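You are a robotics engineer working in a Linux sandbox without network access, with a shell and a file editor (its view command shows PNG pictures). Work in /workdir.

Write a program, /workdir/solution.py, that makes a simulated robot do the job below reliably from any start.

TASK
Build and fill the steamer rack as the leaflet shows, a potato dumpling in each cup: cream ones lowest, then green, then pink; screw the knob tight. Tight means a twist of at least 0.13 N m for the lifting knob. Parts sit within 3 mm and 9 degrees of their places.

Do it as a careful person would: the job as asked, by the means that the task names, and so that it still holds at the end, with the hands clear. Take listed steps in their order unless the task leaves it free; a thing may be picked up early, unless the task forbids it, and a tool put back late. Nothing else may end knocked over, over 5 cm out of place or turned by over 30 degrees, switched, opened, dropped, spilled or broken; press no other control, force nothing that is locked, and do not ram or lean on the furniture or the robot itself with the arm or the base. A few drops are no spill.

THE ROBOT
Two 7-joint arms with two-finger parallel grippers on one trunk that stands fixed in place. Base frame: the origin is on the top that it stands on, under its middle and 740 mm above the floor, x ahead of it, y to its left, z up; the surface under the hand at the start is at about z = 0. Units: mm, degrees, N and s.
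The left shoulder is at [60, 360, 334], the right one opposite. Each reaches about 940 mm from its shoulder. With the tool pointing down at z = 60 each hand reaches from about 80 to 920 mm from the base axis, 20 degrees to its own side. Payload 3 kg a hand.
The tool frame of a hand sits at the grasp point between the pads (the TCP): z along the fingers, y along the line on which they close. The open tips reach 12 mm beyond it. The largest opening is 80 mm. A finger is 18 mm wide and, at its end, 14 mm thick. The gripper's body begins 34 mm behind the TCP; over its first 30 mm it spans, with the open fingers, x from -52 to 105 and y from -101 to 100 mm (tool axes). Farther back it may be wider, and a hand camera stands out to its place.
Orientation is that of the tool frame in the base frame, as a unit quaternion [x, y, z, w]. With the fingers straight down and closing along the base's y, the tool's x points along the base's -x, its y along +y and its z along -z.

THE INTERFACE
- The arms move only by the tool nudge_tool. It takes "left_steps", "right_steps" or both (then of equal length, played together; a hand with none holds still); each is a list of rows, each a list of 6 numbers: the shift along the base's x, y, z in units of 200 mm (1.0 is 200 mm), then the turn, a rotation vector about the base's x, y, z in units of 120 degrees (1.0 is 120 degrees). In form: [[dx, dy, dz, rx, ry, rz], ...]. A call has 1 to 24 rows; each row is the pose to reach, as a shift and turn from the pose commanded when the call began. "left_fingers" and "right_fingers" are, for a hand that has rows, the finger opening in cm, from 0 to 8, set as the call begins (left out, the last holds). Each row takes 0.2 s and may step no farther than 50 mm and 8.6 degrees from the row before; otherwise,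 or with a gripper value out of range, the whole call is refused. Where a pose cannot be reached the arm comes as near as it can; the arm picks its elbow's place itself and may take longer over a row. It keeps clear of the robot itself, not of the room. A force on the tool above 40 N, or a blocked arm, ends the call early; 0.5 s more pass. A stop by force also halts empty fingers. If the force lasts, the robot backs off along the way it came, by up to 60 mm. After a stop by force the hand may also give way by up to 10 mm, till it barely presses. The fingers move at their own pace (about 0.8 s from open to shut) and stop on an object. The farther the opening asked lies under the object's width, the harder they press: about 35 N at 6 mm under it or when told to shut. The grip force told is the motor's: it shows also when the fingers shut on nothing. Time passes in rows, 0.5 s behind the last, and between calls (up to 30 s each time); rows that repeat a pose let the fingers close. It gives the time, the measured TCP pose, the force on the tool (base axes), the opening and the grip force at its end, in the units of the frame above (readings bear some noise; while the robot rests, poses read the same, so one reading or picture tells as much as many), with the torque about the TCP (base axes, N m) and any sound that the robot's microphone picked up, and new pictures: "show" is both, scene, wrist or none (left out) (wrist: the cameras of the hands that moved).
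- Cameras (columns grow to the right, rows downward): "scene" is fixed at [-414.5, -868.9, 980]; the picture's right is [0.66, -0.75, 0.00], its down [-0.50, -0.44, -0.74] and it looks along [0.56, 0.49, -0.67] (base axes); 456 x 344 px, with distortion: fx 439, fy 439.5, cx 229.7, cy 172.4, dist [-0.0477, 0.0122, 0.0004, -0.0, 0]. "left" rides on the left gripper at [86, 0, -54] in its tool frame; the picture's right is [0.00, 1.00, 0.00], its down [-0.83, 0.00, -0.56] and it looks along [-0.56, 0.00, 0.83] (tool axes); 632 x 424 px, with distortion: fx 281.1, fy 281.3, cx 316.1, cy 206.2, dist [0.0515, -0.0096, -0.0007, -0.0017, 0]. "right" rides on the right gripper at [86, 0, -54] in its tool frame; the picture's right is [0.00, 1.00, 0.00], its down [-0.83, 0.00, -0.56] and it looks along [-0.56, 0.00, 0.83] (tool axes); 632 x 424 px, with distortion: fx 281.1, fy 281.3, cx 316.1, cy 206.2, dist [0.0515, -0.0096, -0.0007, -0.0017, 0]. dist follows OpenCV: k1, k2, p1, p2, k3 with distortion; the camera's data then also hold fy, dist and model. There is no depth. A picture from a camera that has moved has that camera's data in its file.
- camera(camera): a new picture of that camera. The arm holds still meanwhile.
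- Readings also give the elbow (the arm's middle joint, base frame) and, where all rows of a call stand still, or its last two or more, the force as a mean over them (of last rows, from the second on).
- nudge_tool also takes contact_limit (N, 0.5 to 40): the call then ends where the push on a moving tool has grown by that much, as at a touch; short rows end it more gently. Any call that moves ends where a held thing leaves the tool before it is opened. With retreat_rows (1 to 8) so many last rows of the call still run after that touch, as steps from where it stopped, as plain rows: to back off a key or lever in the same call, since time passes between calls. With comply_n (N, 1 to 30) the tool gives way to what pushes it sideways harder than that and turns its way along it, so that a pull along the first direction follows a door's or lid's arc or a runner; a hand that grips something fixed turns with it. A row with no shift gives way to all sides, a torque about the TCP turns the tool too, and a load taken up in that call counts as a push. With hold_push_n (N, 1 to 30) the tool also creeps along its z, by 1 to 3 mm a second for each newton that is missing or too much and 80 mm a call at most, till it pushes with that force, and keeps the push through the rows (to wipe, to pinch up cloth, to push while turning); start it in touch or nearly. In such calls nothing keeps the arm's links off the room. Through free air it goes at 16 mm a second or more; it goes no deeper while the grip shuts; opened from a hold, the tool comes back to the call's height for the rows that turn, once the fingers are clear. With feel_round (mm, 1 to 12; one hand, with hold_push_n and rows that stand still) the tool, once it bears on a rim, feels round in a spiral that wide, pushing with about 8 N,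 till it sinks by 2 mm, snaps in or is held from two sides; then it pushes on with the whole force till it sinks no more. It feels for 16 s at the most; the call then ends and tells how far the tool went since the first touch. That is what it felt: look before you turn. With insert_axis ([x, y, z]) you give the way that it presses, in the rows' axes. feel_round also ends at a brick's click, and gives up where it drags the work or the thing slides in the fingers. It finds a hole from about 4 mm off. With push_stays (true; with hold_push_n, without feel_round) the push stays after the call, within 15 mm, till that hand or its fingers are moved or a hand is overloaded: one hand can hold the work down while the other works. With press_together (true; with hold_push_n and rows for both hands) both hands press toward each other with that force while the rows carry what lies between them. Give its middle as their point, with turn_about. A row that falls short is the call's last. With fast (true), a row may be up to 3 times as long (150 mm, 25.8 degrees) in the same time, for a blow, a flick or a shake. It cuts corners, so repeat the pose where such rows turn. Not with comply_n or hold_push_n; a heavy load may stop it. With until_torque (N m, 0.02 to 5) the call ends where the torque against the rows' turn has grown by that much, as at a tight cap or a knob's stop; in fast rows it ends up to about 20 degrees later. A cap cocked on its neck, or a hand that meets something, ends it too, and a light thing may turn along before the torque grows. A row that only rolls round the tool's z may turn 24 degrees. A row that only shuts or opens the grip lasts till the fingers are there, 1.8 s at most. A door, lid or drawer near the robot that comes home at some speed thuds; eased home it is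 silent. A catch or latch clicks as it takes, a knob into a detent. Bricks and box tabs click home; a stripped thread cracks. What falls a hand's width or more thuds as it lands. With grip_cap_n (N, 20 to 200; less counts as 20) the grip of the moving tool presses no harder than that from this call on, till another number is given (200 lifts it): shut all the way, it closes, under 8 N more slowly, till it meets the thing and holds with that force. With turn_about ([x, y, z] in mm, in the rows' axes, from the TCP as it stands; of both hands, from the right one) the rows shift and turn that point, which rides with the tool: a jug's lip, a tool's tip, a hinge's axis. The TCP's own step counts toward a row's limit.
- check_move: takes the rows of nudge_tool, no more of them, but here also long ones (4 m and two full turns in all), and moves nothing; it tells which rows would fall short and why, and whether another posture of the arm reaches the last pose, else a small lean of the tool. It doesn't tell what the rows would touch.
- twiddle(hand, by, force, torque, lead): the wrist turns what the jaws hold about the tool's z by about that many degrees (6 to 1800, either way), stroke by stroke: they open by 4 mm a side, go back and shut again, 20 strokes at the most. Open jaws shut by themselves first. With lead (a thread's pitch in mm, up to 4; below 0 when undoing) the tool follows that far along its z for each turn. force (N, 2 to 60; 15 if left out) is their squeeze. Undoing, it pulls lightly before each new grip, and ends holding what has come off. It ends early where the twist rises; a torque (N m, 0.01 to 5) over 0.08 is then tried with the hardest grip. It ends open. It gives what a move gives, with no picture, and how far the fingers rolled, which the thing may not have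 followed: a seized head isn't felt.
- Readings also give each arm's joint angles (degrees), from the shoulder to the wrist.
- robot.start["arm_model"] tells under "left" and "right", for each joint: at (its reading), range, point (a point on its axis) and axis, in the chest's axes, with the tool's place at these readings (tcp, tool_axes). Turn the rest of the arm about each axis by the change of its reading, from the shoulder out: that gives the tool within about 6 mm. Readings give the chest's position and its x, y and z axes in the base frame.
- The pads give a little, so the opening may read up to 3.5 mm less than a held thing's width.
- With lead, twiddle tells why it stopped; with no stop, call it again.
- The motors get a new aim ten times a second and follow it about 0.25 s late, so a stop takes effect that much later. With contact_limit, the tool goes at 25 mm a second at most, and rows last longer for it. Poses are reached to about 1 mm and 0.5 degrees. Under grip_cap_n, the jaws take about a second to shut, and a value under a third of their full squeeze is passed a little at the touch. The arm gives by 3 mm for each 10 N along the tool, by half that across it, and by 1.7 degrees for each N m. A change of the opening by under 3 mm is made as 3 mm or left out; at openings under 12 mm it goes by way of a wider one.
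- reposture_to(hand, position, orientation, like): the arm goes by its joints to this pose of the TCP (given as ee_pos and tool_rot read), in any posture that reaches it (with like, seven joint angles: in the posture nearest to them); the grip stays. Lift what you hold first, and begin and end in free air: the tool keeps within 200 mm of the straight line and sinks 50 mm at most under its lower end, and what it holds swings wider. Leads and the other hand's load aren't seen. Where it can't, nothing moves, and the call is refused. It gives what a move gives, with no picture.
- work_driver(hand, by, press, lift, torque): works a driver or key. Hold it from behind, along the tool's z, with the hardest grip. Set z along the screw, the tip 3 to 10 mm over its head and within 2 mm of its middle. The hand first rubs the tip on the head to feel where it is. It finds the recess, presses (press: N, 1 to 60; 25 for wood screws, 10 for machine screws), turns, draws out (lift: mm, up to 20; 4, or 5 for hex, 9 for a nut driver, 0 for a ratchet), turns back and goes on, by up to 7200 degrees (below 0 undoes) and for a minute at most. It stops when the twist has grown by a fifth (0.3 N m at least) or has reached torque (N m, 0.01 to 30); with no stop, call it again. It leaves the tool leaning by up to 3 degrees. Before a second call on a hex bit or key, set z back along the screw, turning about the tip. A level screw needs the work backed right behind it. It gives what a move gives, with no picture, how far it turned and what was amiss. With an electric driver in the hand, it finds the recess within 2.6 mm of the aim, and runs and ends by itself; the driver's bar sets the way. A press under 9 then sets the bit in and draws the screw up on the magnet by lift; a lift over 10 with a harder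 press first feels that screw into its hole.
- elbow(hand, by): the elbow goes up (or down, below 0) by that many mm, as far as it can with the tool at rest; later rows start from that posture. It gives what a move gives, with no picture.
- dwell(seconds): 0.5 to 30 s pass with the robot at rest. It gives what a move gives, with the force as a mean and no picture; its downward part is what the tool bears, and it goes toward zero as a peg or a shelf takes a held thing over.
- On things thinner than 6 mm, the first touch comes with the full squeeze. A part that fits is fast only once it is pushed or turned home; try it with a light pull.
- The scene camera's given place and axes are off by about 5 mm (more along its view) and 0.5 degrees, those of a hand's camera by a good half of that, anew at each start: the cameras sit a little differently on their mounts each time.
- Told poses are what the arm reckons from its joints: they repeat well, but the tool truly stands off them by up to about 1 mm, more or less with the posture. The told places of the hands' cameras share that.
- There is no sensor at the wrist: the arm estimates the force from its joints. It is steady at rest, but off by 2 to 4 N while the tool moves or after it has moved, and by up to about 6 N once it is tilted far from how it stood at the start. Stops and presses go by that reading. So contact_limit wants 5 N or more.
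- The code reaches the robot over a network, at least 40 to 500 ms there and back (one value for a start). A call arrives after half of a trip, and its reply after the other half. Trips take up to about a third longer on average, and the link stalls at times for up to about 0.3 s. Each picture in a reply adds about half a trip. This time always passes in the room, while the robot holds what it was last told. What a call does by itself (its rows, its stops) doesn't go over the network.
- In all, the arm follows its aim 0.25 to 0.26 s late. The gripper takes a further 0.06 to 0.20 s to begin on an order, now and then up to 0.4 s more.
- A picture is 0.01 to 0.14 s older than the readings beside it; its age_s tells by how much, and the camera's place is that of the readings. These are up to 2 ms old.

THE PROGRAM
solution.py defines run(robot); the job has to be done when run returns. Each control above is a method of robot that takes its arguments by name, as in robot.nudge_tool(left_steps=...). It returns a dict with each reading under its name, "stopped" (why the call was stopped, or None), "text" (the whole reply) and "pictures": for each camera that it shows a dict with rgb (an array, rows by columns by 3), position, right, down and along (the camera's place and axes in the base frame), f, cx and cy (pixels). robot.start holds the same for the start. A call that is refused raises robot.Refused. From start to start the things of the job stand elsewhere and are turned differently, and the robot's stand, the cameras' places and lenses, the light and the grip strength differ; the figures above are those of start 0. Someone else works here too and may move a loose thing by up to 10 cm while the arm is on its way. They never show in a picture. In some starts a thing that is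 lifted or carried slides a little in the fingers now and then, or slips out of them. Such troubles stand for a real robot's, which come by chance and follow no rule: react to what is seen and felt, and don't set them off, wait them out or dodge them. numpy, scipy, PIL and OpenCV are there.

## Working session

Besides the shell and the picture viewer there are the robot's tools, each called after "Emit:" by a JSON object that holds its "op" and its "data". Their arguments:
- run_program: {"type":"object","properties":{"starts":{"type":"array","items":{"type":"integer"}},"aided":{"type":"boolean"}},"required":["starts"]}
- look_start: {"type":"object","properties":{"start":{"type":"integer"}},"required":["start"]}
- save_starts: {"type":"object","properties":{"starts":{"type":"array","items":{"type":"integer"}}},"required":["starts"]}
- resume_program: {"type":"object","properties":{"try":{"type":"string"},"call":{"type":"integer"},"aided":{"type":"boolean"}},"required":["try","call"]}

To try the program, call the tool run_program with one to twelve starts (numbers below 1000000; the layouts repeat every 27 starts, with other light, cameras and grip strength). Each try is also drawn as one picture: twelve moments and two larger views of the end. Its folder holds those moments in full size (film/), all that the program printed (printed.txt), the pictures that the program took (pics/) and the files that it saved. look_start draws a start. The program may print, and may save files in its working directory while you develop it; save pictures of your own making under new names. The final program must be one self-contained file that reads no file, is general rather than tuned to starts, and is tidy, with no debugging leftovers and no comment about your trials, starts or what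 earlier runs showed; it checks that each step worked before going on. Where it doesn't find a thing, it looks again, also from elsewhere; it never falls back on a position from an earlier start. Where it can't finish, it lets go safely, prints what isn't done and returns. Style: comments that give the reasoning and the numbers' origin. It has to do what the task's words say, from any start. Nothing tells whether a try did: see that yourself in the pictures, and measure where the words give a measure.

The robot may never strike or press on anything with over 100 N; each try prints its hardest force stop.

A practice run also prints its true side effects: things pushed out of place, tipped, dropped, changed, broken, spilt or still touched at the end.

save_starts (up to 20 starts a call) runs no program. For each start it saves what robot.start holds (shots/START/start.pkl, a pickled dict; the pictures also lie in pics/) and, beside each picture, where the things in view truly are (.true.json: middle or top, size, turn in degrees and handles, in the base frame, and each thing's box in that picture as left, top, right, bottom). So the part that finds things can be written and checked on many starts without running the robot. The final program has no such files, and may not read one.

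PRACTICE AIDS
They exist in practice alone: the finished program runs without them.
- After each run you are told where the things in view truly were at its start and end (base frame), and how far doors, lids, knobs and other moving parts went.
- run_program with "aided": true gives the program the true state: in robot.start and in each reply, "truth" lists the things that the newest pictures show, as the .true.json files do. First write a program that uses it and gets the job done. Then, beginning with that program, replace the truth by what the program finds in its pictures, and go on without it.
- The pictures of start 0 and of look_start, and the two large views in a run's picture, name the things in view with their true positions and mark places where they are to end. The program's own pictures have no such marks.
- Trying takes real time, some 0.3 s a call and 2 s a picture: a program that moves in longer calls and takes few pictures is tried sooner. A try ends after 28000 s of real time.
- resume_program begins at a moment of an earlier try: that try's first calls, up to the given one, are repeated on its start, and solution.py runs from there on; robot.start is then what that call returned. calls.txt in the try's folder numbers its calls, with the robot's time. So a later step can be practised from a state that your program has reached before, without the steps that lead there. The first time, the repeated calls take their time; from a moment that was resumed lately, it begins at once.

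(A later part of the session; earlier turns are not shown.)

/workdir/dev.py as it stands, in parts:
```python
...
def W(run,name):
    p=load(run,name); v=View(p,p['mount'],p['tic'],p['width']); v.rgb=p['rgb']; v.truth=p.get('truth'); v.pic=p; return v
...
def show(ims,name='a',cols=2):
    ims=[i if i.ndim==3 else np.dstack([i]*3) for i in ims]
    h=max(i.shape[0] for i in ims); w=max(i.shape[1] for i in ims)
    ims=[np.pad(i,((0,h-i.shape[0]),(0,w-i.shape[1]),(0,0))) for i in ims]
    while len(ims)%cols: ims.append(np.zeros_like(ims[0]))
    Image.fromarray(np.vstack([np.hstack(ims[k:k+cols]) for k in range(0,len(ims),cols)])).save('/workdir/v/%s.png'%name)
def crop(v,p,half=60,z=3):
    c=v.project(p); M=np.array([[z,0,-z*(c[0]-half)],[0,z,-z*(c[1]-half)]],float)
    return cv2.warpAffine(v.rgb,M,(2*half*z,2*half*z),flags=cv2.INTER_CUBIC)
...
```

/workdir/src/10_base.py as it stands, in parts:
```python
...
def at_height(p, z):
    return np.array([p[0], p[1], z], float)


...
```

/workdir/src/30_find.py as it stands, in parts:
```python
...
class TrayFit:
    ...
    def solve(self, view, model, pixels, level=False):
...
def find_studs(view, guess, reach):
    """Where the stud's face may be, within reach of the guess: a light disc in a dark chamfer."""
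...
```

```bash
cd /workdir; sed -n 1,330p src/70_job.py
```

```text
# ---------------------------------------------------------------- the job

# For each part: the opening to come down with, the widths that tell a good grip, and grips as
# pitch, height of the TCP and how far it stays short of the part's axis. The heights put the
# pads' lower corners just above the plate, or as low as the hand's body allows.
GRIPS = {"tray": (34, (22, 27), [(-45, 22.0, 3.0)]),
         "tube": (40, (19, 25), [(-45, 22.0, 4.0), (-38, 23.0, 5.0), (-55, 24.0, 5.5)]),
         "lid": (40, (22, 27), [(-35, 19.5, 0.0), (-25, 19.0, -2.0)]),
         "knob": (52, (29, 38), [(0, 21.0, 0.0)])}
DUMPLING_PITCHES = (-50, -45, -40, -35, -25, -15, 14, 22)
# From this height of the TCP, all that hangs from the hand passes over the post.
OVER_POST = 225.0
# The twist asked for, call by call: well over the 0.13 N m, as the arm only estimates it.
# The filled rack stands that by its weight; should it turn along, less is asked.
TWISTS, LAST_TWIST = (0.3, 0.3, 0.3, 0.25, 0.2), 0.35
# Sweeps over the table, as x, yaw and pitch; the later ones look behind what hid a thing.
SWEEPS = ((390, 0, -38), (440, 15, -25), (300, -25, -45))


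def dumpling_in_hand(pitch):
    """A dumpling's middle in the tool's frame: near the pads' lowest corner, since the
    fingers have to stay above the cup's rim."""
    return np.array([np.clip(pitch / 6, -4.5, 4.5), 0, 7.5])


def finger_depth(pitch):
    """How far the fingers reach below the TCP."""
    return 12 * np.cos(np.radians(pitch)) + 9 * abs(np.sin(np.radians(pitch)))


class Job:
    def __init__(self, robot):
        self.robot = robot
        self.hand, self.left = Hand(robot, "right"), Hand(robot, "left")
        self.table = self.leaflet = None
        self.things, self.board = [], []
        self.rack = Rack()
        # The held part, the pose in which it was taken, and whether it is round the post.
        self.hold, self.taken_at, self.threaded = None, None, False
        self.goal, self.shunned = None, []
        self.troubles, self.rack_in_doubt = 0, False

    def room(self, without=None):
        columns = [c for thing in self.things if thing is not without for c in thing.columns()]
        if self.rack.post is not None:
            columns += self.rack.columns()
            # Someone may have moved the rack by 100 mm.
            columns += [[*self.rack.post[:2], 100 + TRAY_R, POST_TOP]] * self.rack_in_doubt
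        return Room(columns + self.board, self.leaflet, self.shunned)

    def travel(self, goal, onward=0.0):
        self.goal = lifted(goal, -onward)
        self.hand.travel(goal, self.room(), self.hold.points() if self.hold else NO_LOAD, onward)

    def loose(self, kind):
        found = [thing for thing in self.things if thing.kind == kind]
        if not found:
            raise Trouble(f"no loose {name_of(kind)} is in sight")
        return found

    # ------------------------------------------------------------ looking

    def survey(self):
        """Looks over the table from above the post's and the leaflet's reach."""
        hand, views = self.hand, []
        x, yaw, pitch = SWEEPS[max(self.troubles - 1, 0) % len(SWEEPS)]
        if hand.pose[2] < 250 and self.rack.post is None:
            hand.go(lifted(hand.pose, 250 - hand.pose[2]))
        for y in [-430, -130, 170] if hand.pose[1] < -130 else [170, -130, -430]:
            self.travel(hand.aimed_at([x, y, 0], 425, yaw, pitch))
            views.append(hand.look())
        if self.table is None:
            self.table = table_tint(views[1])
        self.take_stock(views)
        return views

    def take_stock(self, views):
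        table, rack = self.table, self.rack
        self.leaflet = find_leaflet(views, table) or self.leaflet
        discs = {"tray": (TRAY_R, PLATE), "lid": (LID_R, PLATE), "foot": (FOOT_R, FOOT_RIM)}
        seen = []
        for view in views:
            found = find_discs(view, table, discs)
            found += [("tube", at) for at in find_tubes(view, *below_camera(view, TUBE_H))]
            found += [("knob", at) for at in find_knobs(view, table)]
            found = [Thing(kind, at_height(at, 0)) for kind, at in found]
            found += [Thing(*dumpling) for dumpling in find_dumplings(view, table)]
            seen += [(view.eye, thing) for thing in found]
        # Of several sightings of one thing, the steepest is the truest.
        seen.sort(key=lambda sighting: apart(sighting[0], sighting[1].at))
        if not rack.parts:
            rack.post = next((thing.at for _, thing in seen if thing.kind == "foot"), rack.post)
        if rack.post is None:
            raise Trouble("the foot is not in sight")
        # What seems to lie behind the leaflet or the rack is printed or sits on them.
        paper, steel = Room([], self.leaflet), Room(rack.columns()[2:], None)
        self.things = []
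        for eye, thing in seen:
            sight = np.linspace(thing.at + 15 * UP, eye, 40)
            if (thing.kind != "foot" and paper.gap(thing.at[None], 1)[0] > 0
                    and steel.gap(sight, 1).min() > -3 and apart(thing.at, rack.post) > FOOT_R
                    and all(apart(thing.at, other.at) > 20 for other in self.things)):
                self.things.append(thing)
        self.board += [[*thing.at[:2], 52, BOARD_TOP] for thing in self.things
                       if thing.at[2] > 0 and all(apart(thing.at, c) > 20 for c in self.board)]

    def calibrate(self):
        """The camera sits some millimetres off its told place; the post allows half of one."""
        hand, views, fits = self.hand, [], []
        tray = max(self.loose("tray"), key=lambda thing: thing.at[0])
        for yaw, pitch in ((-10, -34), (60, -10), (125, -34)):
            self.travel(hand.aimed_at(tray.at, 190, yaw, pitch))
            views.append(hand.look())
            fits.append(fit_tray(views[-1], tray.at, np.eye(3)))
            if fits[-1] is None:
                raise Trouble("the tray's perforations were not found")
        mount, slack = calibrate(views, fits, hand.mount)
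        if slack > 0.6:
            raise Trouble("the views of the tray do not agree")
        hand.mount = mount

    def eye_at(self, point, pitch, distance=0.0):
        """The best pose with the camera at this point, or aimed at it from a distance."""
        shift, axes = self.hand.tool_in_camera
        return best_of(poses_for(point, axes.T @ (distance * UP - shift), YAWS, pitch), self.room(),
                       hand_points(self.hand.opening), 0, 20)[0]

    def find_post(self):
        """Measures the post's top from three sides; from straight above it hardly shows."""
        hand, rack = self.hand, self.rack
        middle = self.eye_at(at_height(rack.post, max(268, rack.seat + 112)), -20)
        views = []
        for way in (-100, 0, 100):
            self.travel(middle + np.r_[28 * heading(middle[3] + way), 0, 0, 0])
            views.append(hand.look())
        post = fit_post(views, rack.post, 20)
        if post is None:
            raise Trouble("the post is not where it was")
        say('   post', post[0] - rack.post, wrap(post[1] - rack.yaw, 90))
        rack.move_to(*post)

    def find_rack(self, view):
        """The middle of the rack's uppermost rim, in a view from above it."""
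        found = [at for _, at in find_discs(view, self.table, {"rack": self.rack.rim}, 0.45)
                 if apart(at, self.rack.post) < 130]
        if not found:
            raise Trouble("the rack is not where it was")
        return at_height(found[0], 0)

    def look_down_on_rack(self):
        """A view from straight above the rack, which is followed if it has been moved."""
        rack = self.rack
        for _ in range(3):
            self.travel(self.eye_at(at_height(rack.post, 400), -32))
            view = self.hand.look()
            middle = self.find_rack(view)
            if apart(middle, rack.post) < 6:
                return view
            rack.post = middle
        raise Trouble("the rack does not keep still")

    # ------------------------------------------------------------ the foot

    def stand_rack(self):
        """Sets the rack where all four cups can be filled. A cup that points at the shoulder
        cannot, so a face of the post has to; and nearer than 340 mm the elbow is at its end."""
        hand, rack = self.hand, self.rack
        out = apart(rack.post, SHOULDER)
        if 340 < out < 420 and abs(wrap(rack.yaw - bearing(rack.post - SHOULDER), 90)) < 10:
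            return
        others = Room([c for thing in self.things for c in thing.columns()] + self.board, self.leaflet)
        spots = [at_height(SHOULDER, 0) + out * heading(way)
                 for out in range(345, 410, 10) for way in range(5, 50, 3)]

        def merit(spot):
            there = others.gap(spot[None], 150)[0] - TRAY_R
            on_the_way = others.gap(np.linspace(rack.post, spot, 12)[1:], 150).min() - FOOT_R
            return (min(there, 45) - 20 * max(4 - on_the_way, 0) - apart(spot, rack.post) / 5
                    - abs(apart(spot, SHOULDER) - 370) / 4)

        spot = max(spots, key=merit)
        turn = wrap(bearing(spot - SHOULDER) - rack.yaw, 90)
        height = max(POST_SHOULDER - 6, rack.seat + 13)
        grip, _ = best_of(poses_for(at_height(rack.post, height), np.zeros(3),
                                    rack.yaw + np.arange(-270, 271, 90), 0),
                          self.room(), HAND_BODY, 45, 8)
        say('   stand', rack.post, spot, turn, merit(spot))
        hand.fingers(40)
        self.travel(lifted(grip, OVER_POST - height), OVER_POST - height)
        if apart(self.find_rack(hand.look()), rack.post) > 6:
            raise Trouble("the rack has been moved")
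        hand.go(grip, stride=10, contact_limit=10)
        hand.fingers(0)
        if not 8 < hand.opening < 12:
            raise Trouble("the fingers missed the post")
        # The arm gives by 3 to 5 mm under the rack's weight.
        hand.go(lifted(hand.pose, 10), stride=3)
        hand.go(pose(at_height(spot, hand.pose[2]), grip[3] + turn, 0), stride=8)
        rack.move_to(spot, rack.yaw + turn)
        hand.shift(np.outer([2, 4, 6, 8, 10, 10], -UP))
        hand.fingers(40)
        self.find_post()

    # ------------------------------------------------------------ taking

    def plan_part(self, things):
        """Of these things, the one that can be taken with the most room, and the grip."""
        opening, _, grips = GRIPS[things[0].kind]
        plans = []
        for thing, (rank, (pitch, height, short)) in product(things, enumerate(grips)):
            # The pads' corners fit only into the gaps between a tray's cups.
            yaws = thing.yaw + np.arange(-270, 361, 90) if thing.kind == "tray" else YAWS
            held = axes_of(pose(UP, 0, pitch)).T @ [-short, 0, -height]
            grip, margin = best_of(poses_for(thing.at, held, yaws, pitch), self.room(thing),
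                                   hand_points(opening), 50)
            if margin > 2:
                plans.append((min(margin, 8) - rank - apart(thing.at, self.rack.post) / 200,
                              thing, grip))
        if not plans:
            raise Trouble(f"there is no room to take the {things[0].kind}")
        return max(plans, key=lambda plan: plan[0])[1:]

    def measure(self, view, thing):
        """Corrects a loose thing's place from a close look."""
        found = []
        if thing.kind == "tray":
            fit = fit_tray(view, thing.at, np.eye(3), 2)
            found = [(fit.origin, fit.yaw)] if fit else []
        elif thing.kind == "lid":
            hole = fit_hole(view, thing.at + LID_TOP * UP)
            found = [hole] if hole else []
        elif thing.kind == "tube":
            top = fit_tube(view, thing.at + TUBE_H * UP)
            found = [] if top is None else [(top, 0.0)]
        elif thing.kind == "knob":
            neck = fit_neck(view, thing.at)
            found = [] if neck is None else [(neck, 0.0)]
        else:
            found = [(at, 0.0) for colour, at in find_dumplings(view, self.table, thing.at[2])
                     if colour == thing.kind]
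        found = sorted(found, key=lambda place: apart(place[0], thing.at))
        if not found or apart(found[0][0], thing.at) > 30:
            raise Trouble(f"the {name_of(thing.kind)} is not where it was")
        say('   seen', thing.kind, found[0][0], found[0][0] - thing.at, found[0][1])
        thing.at, thing.yaw = at_height(found[0][0], thing.at[2]), found[0][1]

    def take(self, thing, plan, opening, squeeze, widths):
        """Hovers over the grip that `plan` chooses until a close look agrees with what was
        known of the thing; then takes the thing and lifts it a little."""
        hand, hover = self.hand, 32
        for _ in range(4):
            grip = plan()
            if abs(hand.opening - opening) > 3:
                hand.fingers(opening)
            self.travel(lifted(grip, hover), hover)
            at, yaw = thing.at, thing.yaw
            self.measure(hand.look(), thing)
            turn = wrap(thing.yaw - yaw, 90) if thing.kind == "tray" else 0.0
            if apart(thing.at, at) < 5 and abs(turn) < 4:
                break
        else:
            raise Trouble(f"the {name_of(thing.kind)} does not keep still")
        grip = pose(thing.at + spin(turn) @ (grip[:3] - at), grip[3] + turn, grip[4])
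        hand.go(lifted(grip, 12), stride=8)
        hand.centre(np.zeros(3), grip[:3] + 12 * UP, 0.7)
        if hand.feel_down(hand.pose[2] - grip[2], 8) and hand.pose[2] > grip[2] + 3:
            raise Trouble(f"the fingers met something beside the {name_of(thing.kind)}")
        hand.fingers(squeeze)
        say('   grip', grip, hand.pose[:3] - grip[:3], hand.opening, hand.grip)
        if not widths[0] < hand.opening < widths[1] or hand.grip < 1:
            raise Trouble(f"the fingers missed the {name_of(thing.kind)}")
        self.things.remove(thing)
        self.hold = Hold(thing, hand.pose[:3], axes_of(hand.pose), thing.at, spin(thing.yaw))
        self.taken_at = hand.pose
        hand.go(lifted(hand.pose, 35), stride=10)
        self.check_hold(hand.look())

    def take_part(self, kind):
        opening, widths, _ = GRIPS[kind]
        thing, _ = self.plan_part(self.loose(kind))
        self.take(thing, lambda: self.plan_part([thing])[1], opening, 0, widths)

    def check_hold(self, view):
        """Measures how the held thing sits in the fingers."""
        thing = self.hold.thing
        at, axes = expected = self.hold.seen_from(view)
        if thing.kind == "tray":
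            fit = fit_tray(view, at, axes, 2)
            at, axes = (fit.origin, fit.axes) if fit else (None, None)
        elif thing.kind in COLOURS:
            found = [place for _, place in find_dumplings(view, self.table, at[2])
                     if apart(place, at) < 12]
            at = found[0] if found else None
        elif thing.kind == "knob":
            at = fit_neck(view, at)
        elif thing.kind == "lid":
            top = LID_TOP * axes[:, 2]
            hole, yaw, clearness = fit_square([view], at + top, [(HOLE_HALF, (at + top)[2])], 2.4)
            say('   square', clearness)
            at = hole - top if clearness > 1.4 else None
            axes = spin(wrap(yaw - bearing(axes[:, 0]), 90)) @ axes
        else:
            top = TUBE_H * axes[:, 2]
            end, clearness = fit_rings(view, at + top, (TUBE_BORE, TUBE_R), 5)
            say('   rings', clearness)
            at = end - top if clearness > 1.5 else None
        if at is None:
            raise Trouble(f"the {name_of(thing.kind)} is not in the fingers as it was")
        say('   in hand', at - expected[0], np.degrees(Rotation.from_matrix(axes @ expected[1].T).as_rotvec()))
        self.hold = Hold(thing, view.tcp, view.tool_axes, at, axes)

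    def let_go(self, opening):
        self.hand.fingers(opening)
        self.hold, self.threaded = None, False

    # ------------------------------------------------------------ parts on the post

    def lowest_on_post(self, poses):
        """Of these poses with a part on its seat, the best one, raised as far as it takes
        for the camera to stay above the post; the part slides down the rest by itself."""
        room = self.room()
        for rest in range(0, 60, 3):
            best, margin = best_of(lifted(poses, rest), room, HAND_BODY,
                                   POST_TOP + 8 - self.rack.seat - rest)
            if margin > 2:
                return best, rest
        raise Trouble("the hand has no room at the post")

    def thread(self, kind):
        """Sets the held part on the post and lowers it."""
```

```bash
cd /workdir; sed -n 331,660p src/70_job.py; cat dbg.py dev.py mk.sh lg.sh res.sh lay.py
```

```text
        hand, rack = self.hand, self.rack
        yaws = np.arange(0, 360, 10.0) if kind == "tube" else rack.yaw + np.arange(4) * 90
        lowest, rest = self.lowest_on_post(self.hold.poses(at_height(rack.post, rack.seat), yaws))
        part_yaw = bearing((axes_of(lowest) @ self.hold.axes)[:, 0])
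        say('   lowest', lowest, rest)

        def over(z):
            return self.hold.carry(at_height(rack.post, z), part_yaw, lowest[3])

        def underside():
            return hand.point(self.hold.at)[2]

        self.travel(over(POST_TOP + 8), POST_TOP + 8 - rack.seat - rest)
        self.check_hold(hand.look())
        hand.go(over(POST_TOP + 3), stride=5)
        hand.centre(self.hold.at, at_height(rack.post, POST_TOP + 3), 0.8)
        if hand.feel_down(POST_TOP - POST_SHOULDER):
            raise Trouble(f"the {kind} met the stud")
        for _ in range(4):
            view = hand.look()
            self.check_hold(view)
            studs = find_studs(view, rack.post, 2.5)
            say('   stud', [s - rack.post for s in studs], hand.point(self.hold.at) - rack.post)
            if not studs:
                raise Trouble("the stud does not show in the hole")
            rack.post = at_height(studs[0], 0)
            hand.centre(self.hold.at, at_height(rack.post, POST_SHOULDER + 3), 0.35)
            # Small circles on the way down let the chamfer guide the part in.
            row = np.arange(1, 24)
            size = 1.4 * np.clip(np.minimum(row, 22 - row) / 2, 0, 1)
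            self.threaded = True
            stopped = hand.shift(size[:, None] * heading(60.0 * row)
                                 - np.outer(np.minimum(row / 22, 1) * 9, UP), contact_limit=12)
            self.check_hold(hand.look())
            say('   wiggled', stopped, hand.point(self.hold.at) - rack.post, hand.force)
            if underside() < POST_SHOULDER - 3:
                break
            self.threaded = False
            hand.go(over(POST_SHOULDER + 3), stride=2)
        else:
            raise Trouble(f"the {kind} catches on the post's shoulder")
        # The post keeps the part level, so from here on the hand only goes down.
        hand.shift(np.outer([1, 1, 1], at_height(rack.post - hand.point(self.hold.at), 0)))
        stopped = hand.follow([lifted(hand.pose, rack.seat + rest + 0.5 - underside())],
                              stride=5, contact_limit=10)
        say('   lowered', stopped, hand.point(self.hold.at) - rack.post, hand.force)

    def is_seated(self, kind):
        """Whether a part of this kind lies on the rack's seat."""
        hand, rack = self.hand, self.rack
        seat = at_height(rack.post, rack.seat)
        if kind == "tray":
            self.travel(self.eye_at(at_height(seat + 20 * heading(rack.yaw), 330), -30))
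            fit = fit_tray(hand.look(), seat, spin(rack.yaw), 3)
            if fit:
                say('   seated', fit.origin - seat, wrap(fit.yaw - rack.yaw, 90), fit.tilt)
            if not fit or np.linalg.norm(fit.origin - seat) > 2.5 or fit.tilt > 4:
                return False
            rack.twist, rack.filled = wrap(fit.yaw - rack.yaw, 90), set()
            return True
        if kind == "knob":
            return self.look_at_knob() is not None
        way = rack.yaw + 90 * np.round((bearing(seat - SHOULDER) - rack.yaw) / 90)
        self.travel(hand.aimed_at(seat, 290 - rack.seat / 2, way, 0))
        view = hand.look()
        if kind == "tube":
            return tube_shows(view, seat + TUBE_H * UP, way)
        rim, clearness = fit_rings(view, seat + PLATE * UP, (LID_R,), 3)
        say('   lid', rim - seat, clearness)
        return clearness > 1.4 and np.linalg.norm(rim - seat - PLATE * UP) < 4

    def add_part(self, kind):
        if kind != "tube":
            self.find_post()
        self.take_part(kind)
        self.thread(kind)
        self.let_go(GRIPS[kind][0])
        if not self.is_seated(kind):
            raise Trouble(f"the {kind} is not on its seat")
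        self.rack.parts.append(kind)

    # ------------------------------------------------------------ dumplings

    def plan_dumpling(self, colour):
        """The next cup, its dumpling, and the poses to take it and to set it down.

        A dumpling stays upright if both poses have the same pitch. The cups on the robot's
        side and the dumplings near its shoulder allow few pitches, so all are matched up."""
        rack, dumplings = self.rack, self.loose(colour)
        # One that lies astray on the tray is in the way, and so goes first.
        dumplings = [d for d in dumplings if d.at[2] > BOARD_TOP][:1] or dumplings
        room = self.room(dumplings[0] if len(dumplings) == 1 else None)
        grips = {(dumpling, pitch): self.plan_grip(dumpling, pitch)
                 for dumpling in dumplings for pitch in DUMPLING_PITCHES}
        cups, plans = sorted(set(range(4)) - rack.filled), {}
        for cup in cups:
            places = {pitch: best_of(self.over_cup(cup, dumpling_in_hand(pitch), YAWS, pitch), room,
                                     hand_points(46), OVER_POST - rack.floor - 30)
                      for pitch in DUMPLING_PITCHES}
            for dumpling in dumplings:
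                options = [(min(here, there, 7) + (here + there) / 20 - abs(lean - pitch) / 4
                            - abs(pitch + 25) / 60 - abs(place[3] - grip[3]) / 300, grip, place)
                           for lean, (place, there) in places.items()
                           for (other, pitch), (grip, here) in grips.items()
                           if other is dumpling and min(here, there) > 1 and abs(lean - pitch) < 30]
                plans[cup, dumpling] = max(options, key=lambda o: o[0], default=(-50, None, None))
        count = min(len(cups), len(dumplings))
        matches = [list(zip(order, chosen)) for order in permutations(cups, count)
                   for chosen in combinations(dumplings, count)]
        match = max(matches, key=lambda pairs: sum(-np.exp(-plans[pair][0] / 3) for pair in pairs))
        # The easiest goes first: that makes room round the others.
        cup, dumpling = max(match, key=lambda pair: plans[pair][0])
        if plans[cup, dumpling][1] is None:
            raise Trouble("no dumpling can be brought to an empty cup")
        say('   margins', np.array([plans[p][0] for p in match]))
        return cup, dumpling, *plans[cup, dumpling][1:]

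    def plan_grip(self, dumpling, pitch):
        poses = poses_for(dumpling.at + DUMPLING_H / 2 * UP, dumpling_in_hand(pitch), YAWS, pitch)
        if dumpling.at[2] > BOARD_TOP:
            poses[:, 2] = self.rack.floor + CUP_TOP + finger_depth(pitch) + 3
        return best_of(poses, self.room(dumpling), hand_points(52), 50)

    def over_cup(self, cup, held, yaws, pitch):
        """Poses with this point of the tool's frame over the cup's middle and the fingertips
        12 mm above its rim."""
        poses = poses_for(self.rack.cups()[cup], held, yaws, pitch)
        poses[:, 2] = self.rack.floor + CUP_TOP + finger_depth(pitch) + 12
        return poses

    def in_cups(self, view):
        """The cups in which a dumpling of the right colour sits, and the dumplings astray."""
        rack, filled, astray = self.rack, set(), []
        for colour, at in find_dumplings(view, self.table, rack.floor + DOT_Z):
            misses = [apart(at, cup) for cup in rack.cups()]
            say('   cup', colour, min(misses)) if min(misses) < 40 else None
            if colour == rack.colour and min(misses) < 4.5:
                filled.add(int(np.argmin(misses)))
            elif colour == rack.colour and apart(at, rack.post) < TRAY_R:
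                astray.append(Thing(colour, at))
        return filled, astray

    def count_cups(self, view):
        self.rack.filled, astray = self.in_cups(view)
        self.things = [thing for thing in self.things if thing.at[2] <= BOARD_TOP] + astray

    def add_dumpling(self, colour):
        hand, rack = self.hand, self.rack
        cup, dumpling, grip, place = self.plan_dumpling(colour)
        say('   plan', cup, dumpling.at, grip, place)
        # A dumpling is 38 mm wide or more and pushes back with 0.8 N for each mm; 7 N dent it.
        self.take(dumpling, lambda: self.plan_grip(dumpling, grip[4])[0], 52, 34.5, (33, 40))
        self.travel(lifted(place, OVER_POST - place[2]), OVER_POST - place[2])
        view = hand.look()
        self.check_hold(view)
        say('   rack', self.find_rack(view) - rack.post)
        if apart(self.find_rack(view), rack.post) > 5:
            raise Trouble("the rack has been moved")
        hand.go(place, stride=20)
        self.check_hold(hand.look())
        middle = self.hold.at + DUMPLING_H / 2 * self.hold.axes[:, 2]
        place = self.over_cup(cup, middle, [place[3]], place[4])[0]
        hand.centre(np.zeros(3), place[:3] - 4 * UP, 0.6)
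        hand.shift(np.outer([2, 4, 6, 6, 6], -UP))
        self.let_go(46)
        hand.go(lifted(hand.pose, 45), stride=15)
        if cup not in self.in_cups(hand.look())[0]:
            raise Trouble("the dumpling is not in its cup")
        rack.filled.add(cup)
        if len(rack.filled) == 4:
            self.count_cups(self.look_down_on_rack())
            if len(rack.filled) < 4:
                raise Trouble("a cup is empty again")

    # ------------------------------------------------------------ the knob

    def look_at_knob(self):
        """The knob's gap, seen from 30 degrees above the level so that its head hides nothing."""
        self.travel(self.eye_at(at_height(self.rack.post, POST_SHOULDER), 26, 170))
        return knob_gap(self.hand.look(), self.rack.post)

    def add_knob(self):
        """Sets the knob on the stud, which enters it by 7 mm before the thread begins."""
        hand, rack = self.hand, self.rack
        self.take_part("knob")
        above = at_height(rack.post, POST_TOP + 8)
        self.travel(best_of(self.hold.poses(above, np.arange(0, 360, 10.0)), self.room(),
                            HAND_BODY, 20)[0], 16)
        hand.centre(self.hold.at, above - 5 * UP, 0.4)
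        if not hand.feel_down(14):
            raise Trouble("the knob did not meet the stud")
        say('   knob', hand.point(self.hold.at) - rack.post)
        if hand.point(self.hold.at)[2] > POST_TOP - 5:
            hand.nudge([hand.pose] * 3, hold_push_n=6, feel_round=4)
            say('   felt', hand.point(self.hold.at) - rack.post)
        if hand.point(self.hold.at)[2] > POST_TOP - 5:
            raise Trouble("the knob does not go over the stud")
        self.let_go(GRIPS["knob"][0])
        rack.parts.append("knob")

    def tighten(self):
        """Screws the knob down, with the hand's axis on the post's so as not to drag the rack."""
        hand, rack = self.hand, self.rack
        gap = self.look_at_knob()
        if gap is None:
            raise Trouble("the knob is not on the stud")
        yaw = bearing(rack.post - SHOULDER) + 30
        hand.fingers(GRIPS["knob"][0])
        self.travel(pose(at_height(rack.post, POST_TOP + KNOB_H + 20), yaw, 0), 40)
        for twist in TWISTS:
            middle, _ = fit_rings(hand.look(), at_height(rack.post, rack.rim[1]), (LID_R,), 12)
            say('   lid', middle - rack.post, _)
            if apart(middle, rack.post) > 5:
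                raise Trouble("the rack has been moved")
            rack.post = at_height(middle, 0)
            grip = at_height(middle, KNOB_SEAT + max(gap, 0) + 20)
            hand.go(pose(grip, yaw, 0), stride=12, contact_limit=10)
            hand.centre(np.zeros(3), grip, 0.4)
            reply = hand.note(self.robot.twiddle(hand=hand.side, by=1000, force=20, torque=twist,
                                                 lead=THREAD_PITCH))
            say('   twiddled', hand.pose - np.r_[rack.post, 0, 0, 0], reply["stopped"], reply["fingers rolled"], reply["strokes"])
            gap -= reply["fingers rolled"] / 360 * THREAD_PITCH
            stop = reply["stopped"] or ""
            if stop:
                break
        if "twist" in stop and gap < 1.5:
            reply = hand.note(self.robot.twiddle(hand=hand.side, by=20, force=20, torque=LAST_TWIST))
            say('   last', reply["stopped"], reply["fingers rolled"], reply["strokes"])
        gap = self.look_at_knob()
        if "twist" not in stop or gap is None or gap > 1.5:
            raise Trouble("the knob has not come tight on its seat")
        rack.tight = True

    # ------------------------------------------------------------ the whole

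    def prepare(self):
        # The left hand starts over the work; it is not needed and waits out of the way.
        self.left.go(pose([380, 480, 500], 0, 0))
        views = self.survey()
        self.calibrate()
        for view in views:
            view.remount(self.hand.mount)
        self.take_stock(views)
        self.find_post()

    def step(self):
        kind = self.rack.next
        if kind in COLOURS:
            self.add_dumpling(kind)
        elif kind == "knob":
            self.add_knob()
        elif kind == "twist":
            self.tighten()
        else:
            if kind == "tray":
                self.stand_rack()
            self.add_part(kind)

    def free_hand(self):
        """Puts what the hand still holds back where it came from; a part that is round
        the post would jam if pulled, and is left to slide down."""
        hand = self.hand
        if self.hold and not self.threaded and hand.grip > 1 and hand.opening > 5:
            self.travel(lifted(self.taken_at, 20), 20)
            hand.feel_down(19.5)
            self.things.append(self.hold.thing)
        if self.hold or hand.grip > 1:
            self.let_go(max(hand.opening + 12, 34))

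    def recover(self):
        """Frees the hand and looks at everything anew."""
        rack = self.rack
        self.shunned += [] if self.goal is None else [self.goal]
        self.rack_in_doubt = True
        self.free_hand()
        view = self.look_down_on_rack()
        self.rack_in_doubt = False
        self.survey()
        if "knob" not in rack.parts:
            self.find_post()
        if rack.parts and "lid" not in rack.parts:
            self.count_cups(view)
        # A part that left the fingers over the post may have found its seat all the same.
        if rack.next in STACK and self.is_seated(rack.next):
            rack.parts.append(rack.next)

    def work(self):
        """Does step after step; gives up after six troubles in a row."""
        ready = False
        while self.rack.next and self.troubles < 6:
            try:
                if not ready:
                    self.prepare()
                    ready = True
                elif self.troubles:
                    self.recover()
                self.goal = None
                mark(self)
                if self.rack.next:
                    self.step()
                self.troubles = 0
            except (Trouble, self.robot.Refused) as trouble:
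                print("Looking again:", trouble)
                mark(self)
                self.troubles += 1

    def withdraw(self):
        try:
            self.free_hand()
            if self.rack.post is not None:
                self.travel(self.eye_at(at_height(self.rack.post, 420), -20))
        except (Trouble, self.robot.Refused):
            self.hand.follow([lifted(self.hand.pose, 100)], opening=80)


def run(robot):
    job = Job(robot)
    job.work()
    job.withdraw()
    if job.rack.next:
        print("Not done: the leaflet's steps from the", name_of(job.rack.next), "on.")

# ---- development only
import pickle
np.set_printoptions(suppress=True, precision=2, linewidth=200)
_look = Hand.look
_count = [0]
def look(self, name=None):
    r = self.robot.camera(camera=self.side); p = dict(r["pictures"][self.side])
    p.update(width=self.opening, truth=r.get("truth"), mount=self.mount, tic=self.tool_in_camera)
    _count[0] += 1
    name = name or "%03d" % _count[0]
    pickle.dump(p, open(name + ".pkl", "wb"))
    v = View(p, self.mount, self.tool_in_camera, self.opening); v.truth = r.get("truth"); v.name = name
    return v
Hand.look = look
def sh(H, tag): print(tag, H.pose, "F", H.force, "w", H.opening, H.grip)
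def truth(v, k): return [t for t in v.truth if k in t["name"]]
def tr(v, *ks):
    for k in ks:
        for t in truth(v, k): print("     T", t["name"], t["centre"], t["yaw"], t["tilt"])
def prime(robot):
    s = dict(robot.dwell(seconds=0.5)); p = robot.camera(camera="right")["pictures"]["right"]
    s["pictures"] = dict(right=p, left=p); robot.start = s
class Counted:
    def __init__(s, robot): s._r = robot; s.n = 0; s.t = 0; s.start = robot.start; s.Refused = robot.Refused
    def __getattr__(s, k):
        f = getattr(s._r, k)
        def g(**a):
            s.n += 1; r = f(**a)
            if isinstance(r, dict) and k != "check_move":
                x = {q: v for q, v in r.items() if not q.startswith(("left", "right", "chest", "stopped in", "stops so")) and q not in ("t", "taken", "text", "pictures", "truth", "fingers rolled", "strokes") and v is not None}
                if x and not (list(x) == ["stopped"] and "contact_limit" in a and "force" in x["stopped"]): print("  !", s.n, k, r.get("t"), str(x)[:260])
                if "t" in r: s.t = r["t"]
            return r
        return g
def keep(job, k, n):
    import copy
    st = dict(table=job.table, leaflet=job.leaflet, board=job.board, things=[t.__dict__ for t in job.things], rack=job.rack.__dict__, mount=job.hand.mount, tic=job.hand.tool_in_camera, yaw=job.hand.pose[3])
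    pickle.dump(st, open("state%02d.pkl" % k, "wb"))
def restore(robot, st):
    prime(robot); job = Job(robot)
    job.table, job.leaflet, job.board = st["table"], st["leaflet"], st["board"]
    job.shunned=[]; job.things = [Thing(**t) for t in st["things"]]; job.rack.__dict__.update(st["rack"])
    job.hand.mount, job.hand.tool_in_camera = st["mount"], st["tic"]; job.hand.pose[3] = st["yaw"] + wrap(job.hand.pose[3] - st["yaw"])
    return job
def say(*a): print(*[np.round(x,2) if isinstance(x,(float,np.floating)) else {k:round(float(v),1) for k,v in x.items()} if isinstance(x,dict) else x for x in a])
import time
_k=[0]
def mark(job):
    keep(job,_k[0],0); print('#',_k[0],job.rack.next,'call',job.robot.n,'pic',_count[0],'t',job.robot.t,'cpu',int(time.process_time())); _k[0]+=1
_run=run
def run(robot): _run(Counted(robot))
import glob, pickle, os, sys
from tools import load, save, plane
exec(''.join(open(f).read() for f in sorted(glob.glob('/workdir/src/[0-9]*.py'))))
np.set_printoptions(suppress=True,precision=2,linewidth=170)
_s=pickle.load(open('/workdir/shots/0/start.pkl','rb')); _p=_s['pictures']['right']; _A=camera_axes(_p)
TIC=(_A.T@(np.array(_s['right_ee_pos'])-_p['position']),_A.T@Rotation.from_quat(_s['right_tool_rot']).as_matrix())
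def V(run,name,mount=np.zeros(6)):
    p=load(run,name); v=View(p,mount,TIC,p['width']); v.rgb=p['rgb']; v.truth=p.get('truth'); v.pic=p; return v
R7=['007_start%d'%s for s in (29,34,39,44,49)]
def u8(a,lo,hi): return (np.clip((np.nan_to_num(a)-lo)/(hi-lo),0,1)*255).astype(np.uint8)
def W(run,name):
    p=load(run,name); v=View(p,p['mount'],p['tic'],p['width']); v.rgb=p['rgb']; v.truth=p.get('truth'); v.pic=p; return v
from PIL import Image
def show(ims,name='a',cols=2):
    ims=[i if i.ndim==3 else np.dstack([i]*3) for i in ims]
    h=max(i.shape[0] for i in ims); w=max(i.shape[1] for i in ims)
    ims=[np.pad(i,((0,h-i.shape[0]),(0,w-i.shape[1]),(0,0))) for i in ims]
    while len(ims)%cols: ims.append(np.zeros_like(ims[0]))
    Image.fromarray(np.vstack([np.hstack(ims[k:k+cols]) for k in range(0,len(ims),cols)])).save('/workdir/v/%s.png'%name)
def crop(v,p,half=60,z=3):
    c=v.project(p); M=np.array([[z,0,-z*(c[0]-half)],[0,z,-z*(c[1]-half)]],float)
    return cv2.warpAffine(v.rgb,M,(2*half*z,2*half*z),flags=cv2.INTER_CUBIC)
say=print
#!/bin/bash
# mk.sh [extra files]: solution.py = src + extras
cd /workdir; python - "$@" <<'PY'
import glob,sys
parts=[open(f).read().rstrip('\n')+'\n' for f in sorted(glob.glob('src/[0-9]*.py'))+sys.argv[1:]]
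open('solution.py','w').write('\n\n'.join(parts))
PY
python -m py_compile solution.py
#!/bin/bash
# lg.sh RUN : condensed log
grep -v "{'taken'\|{\"right joints\|{\"left joints" runs/$1/printed.txt | sed "s/; the commanded pose.*//; s/  */ /g" | cut -c1-${2:-150}
#!/bin/bash
# res.sh RUN K LAST CALL: dev build that resumes at step K of RUN and stops before step LAST
cd /workdir; cat > ex_res.py <<EOT
def run(robot):
    robot=Counted(robot); robot.n=$4
    job=restore(robot,pickle.load(open('/workdir/runs/$1/state%02d.pkl'%$2,'rb')))
    for k,(name,step) in list(enumerate(job.steps()))[$2:]:
        keep(job,k,robot.n); print(k,name,'call',robot.n,'pic',_count[0])
        if k==$3: break
        try: step()
        except Trouble as t: print('TROUBLE',t); return
EOT
./mk.sh dbg.py ex_res.py
from dev import *
import json
KIND={'plain':'cream','spinach':'green','beet':'pink'}
def layout(s):
    T=[]
    for f in glob.glob('/workdir/shots/%d/**/*.true.json'%s,recursive=True):
        d=json.load(open(f)); d=d if isinstance(d,list) else d.get('things',d)
        for t in d:
            c=np.array(t.get('centre',t.get('middle')),float)
            if all(np.linalg.norm(c-o[1])>3 for o in T): T.append((t['name'],c,t.get('yaw',0)))
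    return T
def things(s):
    out=[]; foot=None
    for n,c,y in layout(s):
        if 'dumpling' in n: out.append(Thing(KIND[n.split()[0]],at_height(c,10)))
        elif 'tray' in n: out.append(Thing('tray',at_height(c,0),y))
        elif 'tube' in n: out.append(Thing('tube',at_height(c,0)))
        elif 'foot' in n: foot=(at_height(c,0),y)
        elif 'knob' in n: out.append(Thing('knob',at_height(c,0)))
        elif 'lid' in n or 'cover' in n: out.append(Thing('lid',at_height(c,0),y))
    return out,foot
if __name__=='__main__':
  job=Job.__new__(Job); job.leaflet=(np.array([590.,-190,0]),heading(0.),215)
  for s in range(27):
    job.things,foot=things(s); job.rack=Rack(); job.rack.move_to(*foot)
    job.board=[[*t.at[:2],52,10] for t in job.things if t.at[2]>0]
    D=[t for t in job.things if t.at[2]>0]; d=min(D,key=lambda t:apart(t.at,SHOULDER))
    U=[t for t in job.things if t.kind=='tube']
    print(s,len(D),len(U),foot[0][:2],round(apart(foot[0],SHOULDER)),round(wrap(foot[1]-bearing(foot[0]-SHOULDER),90)),'near',d.at[:2],np.array([job.plan_grip(d,p)[1] for p in (-55,-45,-35,-25,-15,14,22,30)]).round(0).astype(int),[ (int(apart(u.at,SHOULDER)),[int(best_of(poses_for(u.at,axes_of(pose(UP,0,p)).T@[-sh,0,-h],YAWS,p),job.room(u),hand_points(40),60)[1]) for p,h,sh in TUBE_GRIPS]) for u in sorted(U,key=lambda t:apart(t.at,SHOULDER))[:1]])
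```

```bash
cd /workdir; ls runs | tail -20; ./lg.sh 028_start37 170 | head -60
```

```text
017_start29
018_start29
019_start29
020_start29
021_start29
022_start29
023_start29
024_start29
025_start29
026_start29
027_start29
028_start30
028_start37
028_start38
028_start53
029_start30
029_start38
029_start53
030_start30
030_start53
Looking again: the post is not where it was
# 0 tray call 28 pic 9 t 45.0 cpu 8
Looking again: the post is not where it was
# 1 tray call 56 pic 18 t 89.5 cpu 16
Looking again: the post is not where it was
# 2 tray call 84 pic 27 t 133.6 cpu 24
 post [-0.13 1.28 0. ] -12.42
# 3 tray call 112 pic 36 t 179.8 cpu 34
 stand [ 396.62 -213.53 0. ] [ 388.06 -199.99 0. ] 38.42 40.55
 post [1.14 0.25 0. ] 0.11
Looking again: the post is not where it was
# 4 tray call 140 pic 43 t 217.3 cpu 36
 post [-1.04 0.44 0. ] 0.22
# 5 tray call 164 pic 51 t 249.5 cpu 40
Looking again: the post is not where it was
# 6 tray call 173 pic 54 t 258.0 cpu 41
 post [-0.21 0.46 0. ] -0.39
# 7 tray call 197 pic 62 t 290.0 cpu 46
Looking again: the post is not where it was
# 8 tray call 206 pic 65 t 298.4 cpu 46
Not done: the leaflet's steps from the tray on.
```

```bash
cd /workdir; cat > t9.py <<'E'
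from dev import *
ims=[]
for run,ns in (('028_start37',(7,8,9)),('028_start53',(7,8,9)),('028_start30',(190,191,192))):
    for n in ns:
        v=W(run,'%03d'%n)
        mid=np.mean([W(run,'%03d'%k).eye for k in ns],0)
        print(run,n,v.eye)
        ims.append(v.rgb)
show(ims,cols=3)
E
python t9.py
```

```text
028_start37 7 [ 420.05 -233.44  263.01]
028_start37 8 [ 413.93 -190.37  263.3 ]
028_start37 9 [ 373.05 -205.85  263.61]
028_start53 7 [ 349.13 -211.19  269.57]
028_start53 8 [ 337.31 -171.21  269.39]
028_start53 9 [ 300.23 -190.    269.68]
028_start30 190 [ 396.01 -221.52  270.09]
028_start30 191 [ 389.01 -180.23  269.19]
028_start30 192 [ 348.71 -193.73  269.89]
```

View /workdir/v/a.png

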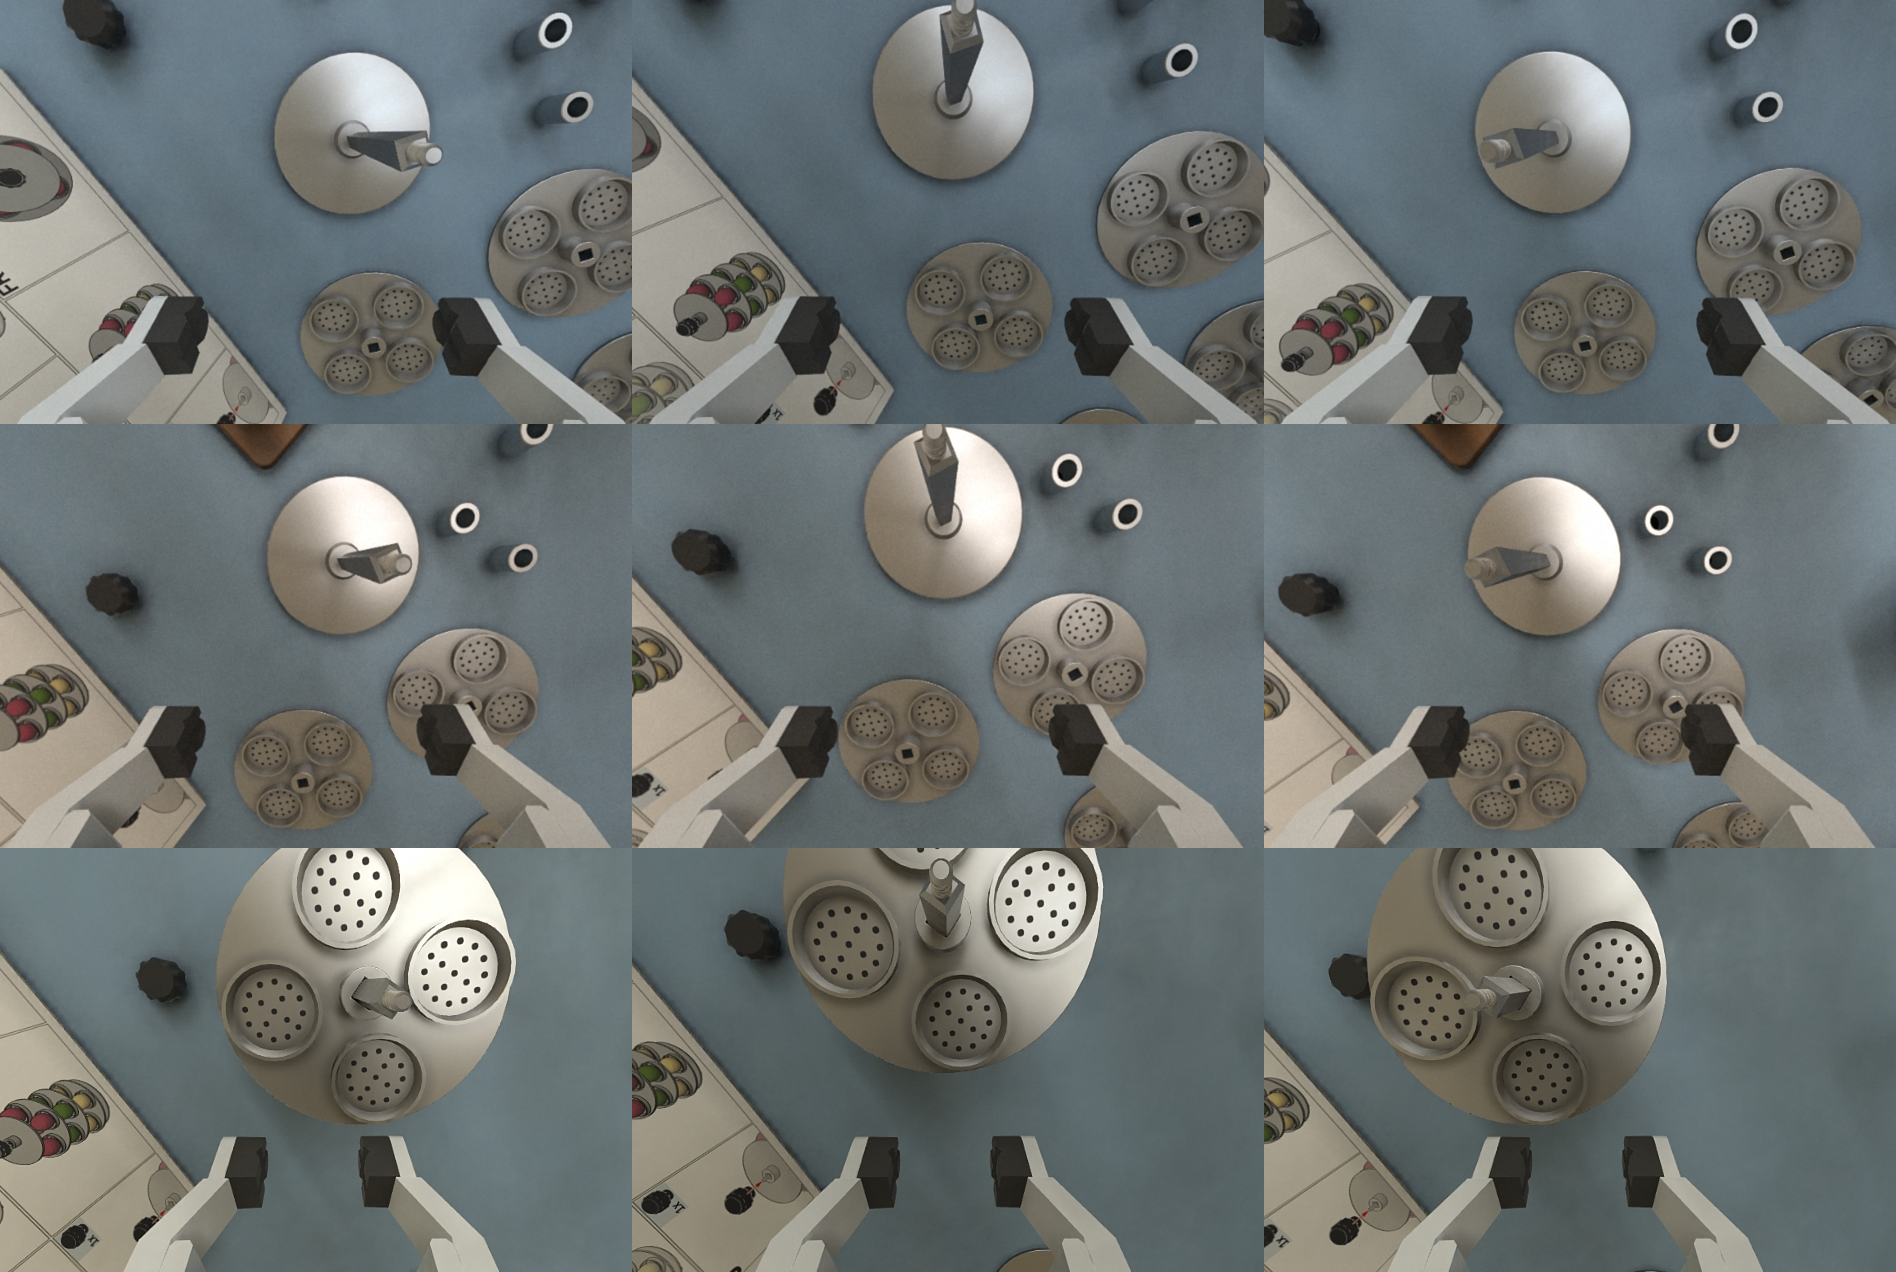

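```bash
cd /workdir; cat > t9.py <<'E'
from dev import *
ims=[]
for run,ns,p in (('028_start37',(7,8,9),(396.6,-213.5)),('028_start53',(7,8,9),None),('028_start30',(190,191,192),None),('028_start38',(7,8,9),None)):
    vs=[W(run,'%03d'%n) for n in ns]
    if p is None:
        e=[v.eye for v in vs]
        # centre of the circle of eyes
        A=2*(np.array(e[1:])[:,:2]-e[0][:2]); b=(np.array(e[1:])[:,:2]**2).sum(1)-(e[0][:2]**2).sum(); p=np.linalg.solve(A,b)
    for v in vs:
        st=find_studs(v,at_height(p,0),20)
        print(run,p,st)
        ims.append(crop(v,at_height(p,180),50,4))
show(ims,cols=3)
E
python t9.py
```

```text
028_start37 (396.6, -213.5) [array([ 396.92, -213.67,  189.  ])]
028_start37 (396.6, -213.5) [array([ 398.31, -208.38,  189.  ]), array([ 409.5 , -204.56,  189.  ])]
028_start37 (396.6, -213.5) []
028_start53 [ 326.63 -196.1 ] [array([ 327.78, -199.51,  189.  ])]
028_start53 [ 326.63 -196.1 ] [array([ 327.67, -199.43,  189.  ])]
028_start53 [ 326.63 -196.1 ] []
028_start30 [ 374.53 -203.92] [array([ 375.64, -211.51,  189.  ])]
028_start30 [ 374.53 -203.92] [array([ 376.78, -204.24,  189.  ])]
028_start30 [ 374.53 -203.92] []
028_start38 [ 327.23 -197.68] [array([ 331.91, -197.24,  189.  ])]
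028_start38 [ 327.23 -197.68] [array([ 335.85, -199.08,  189.  ]), array([ 331.9 , -197.14,  189.  ])]
028_start38 [ 327.23 -197.68] [array([ 326.83, -196.98,  189.  ])]
```

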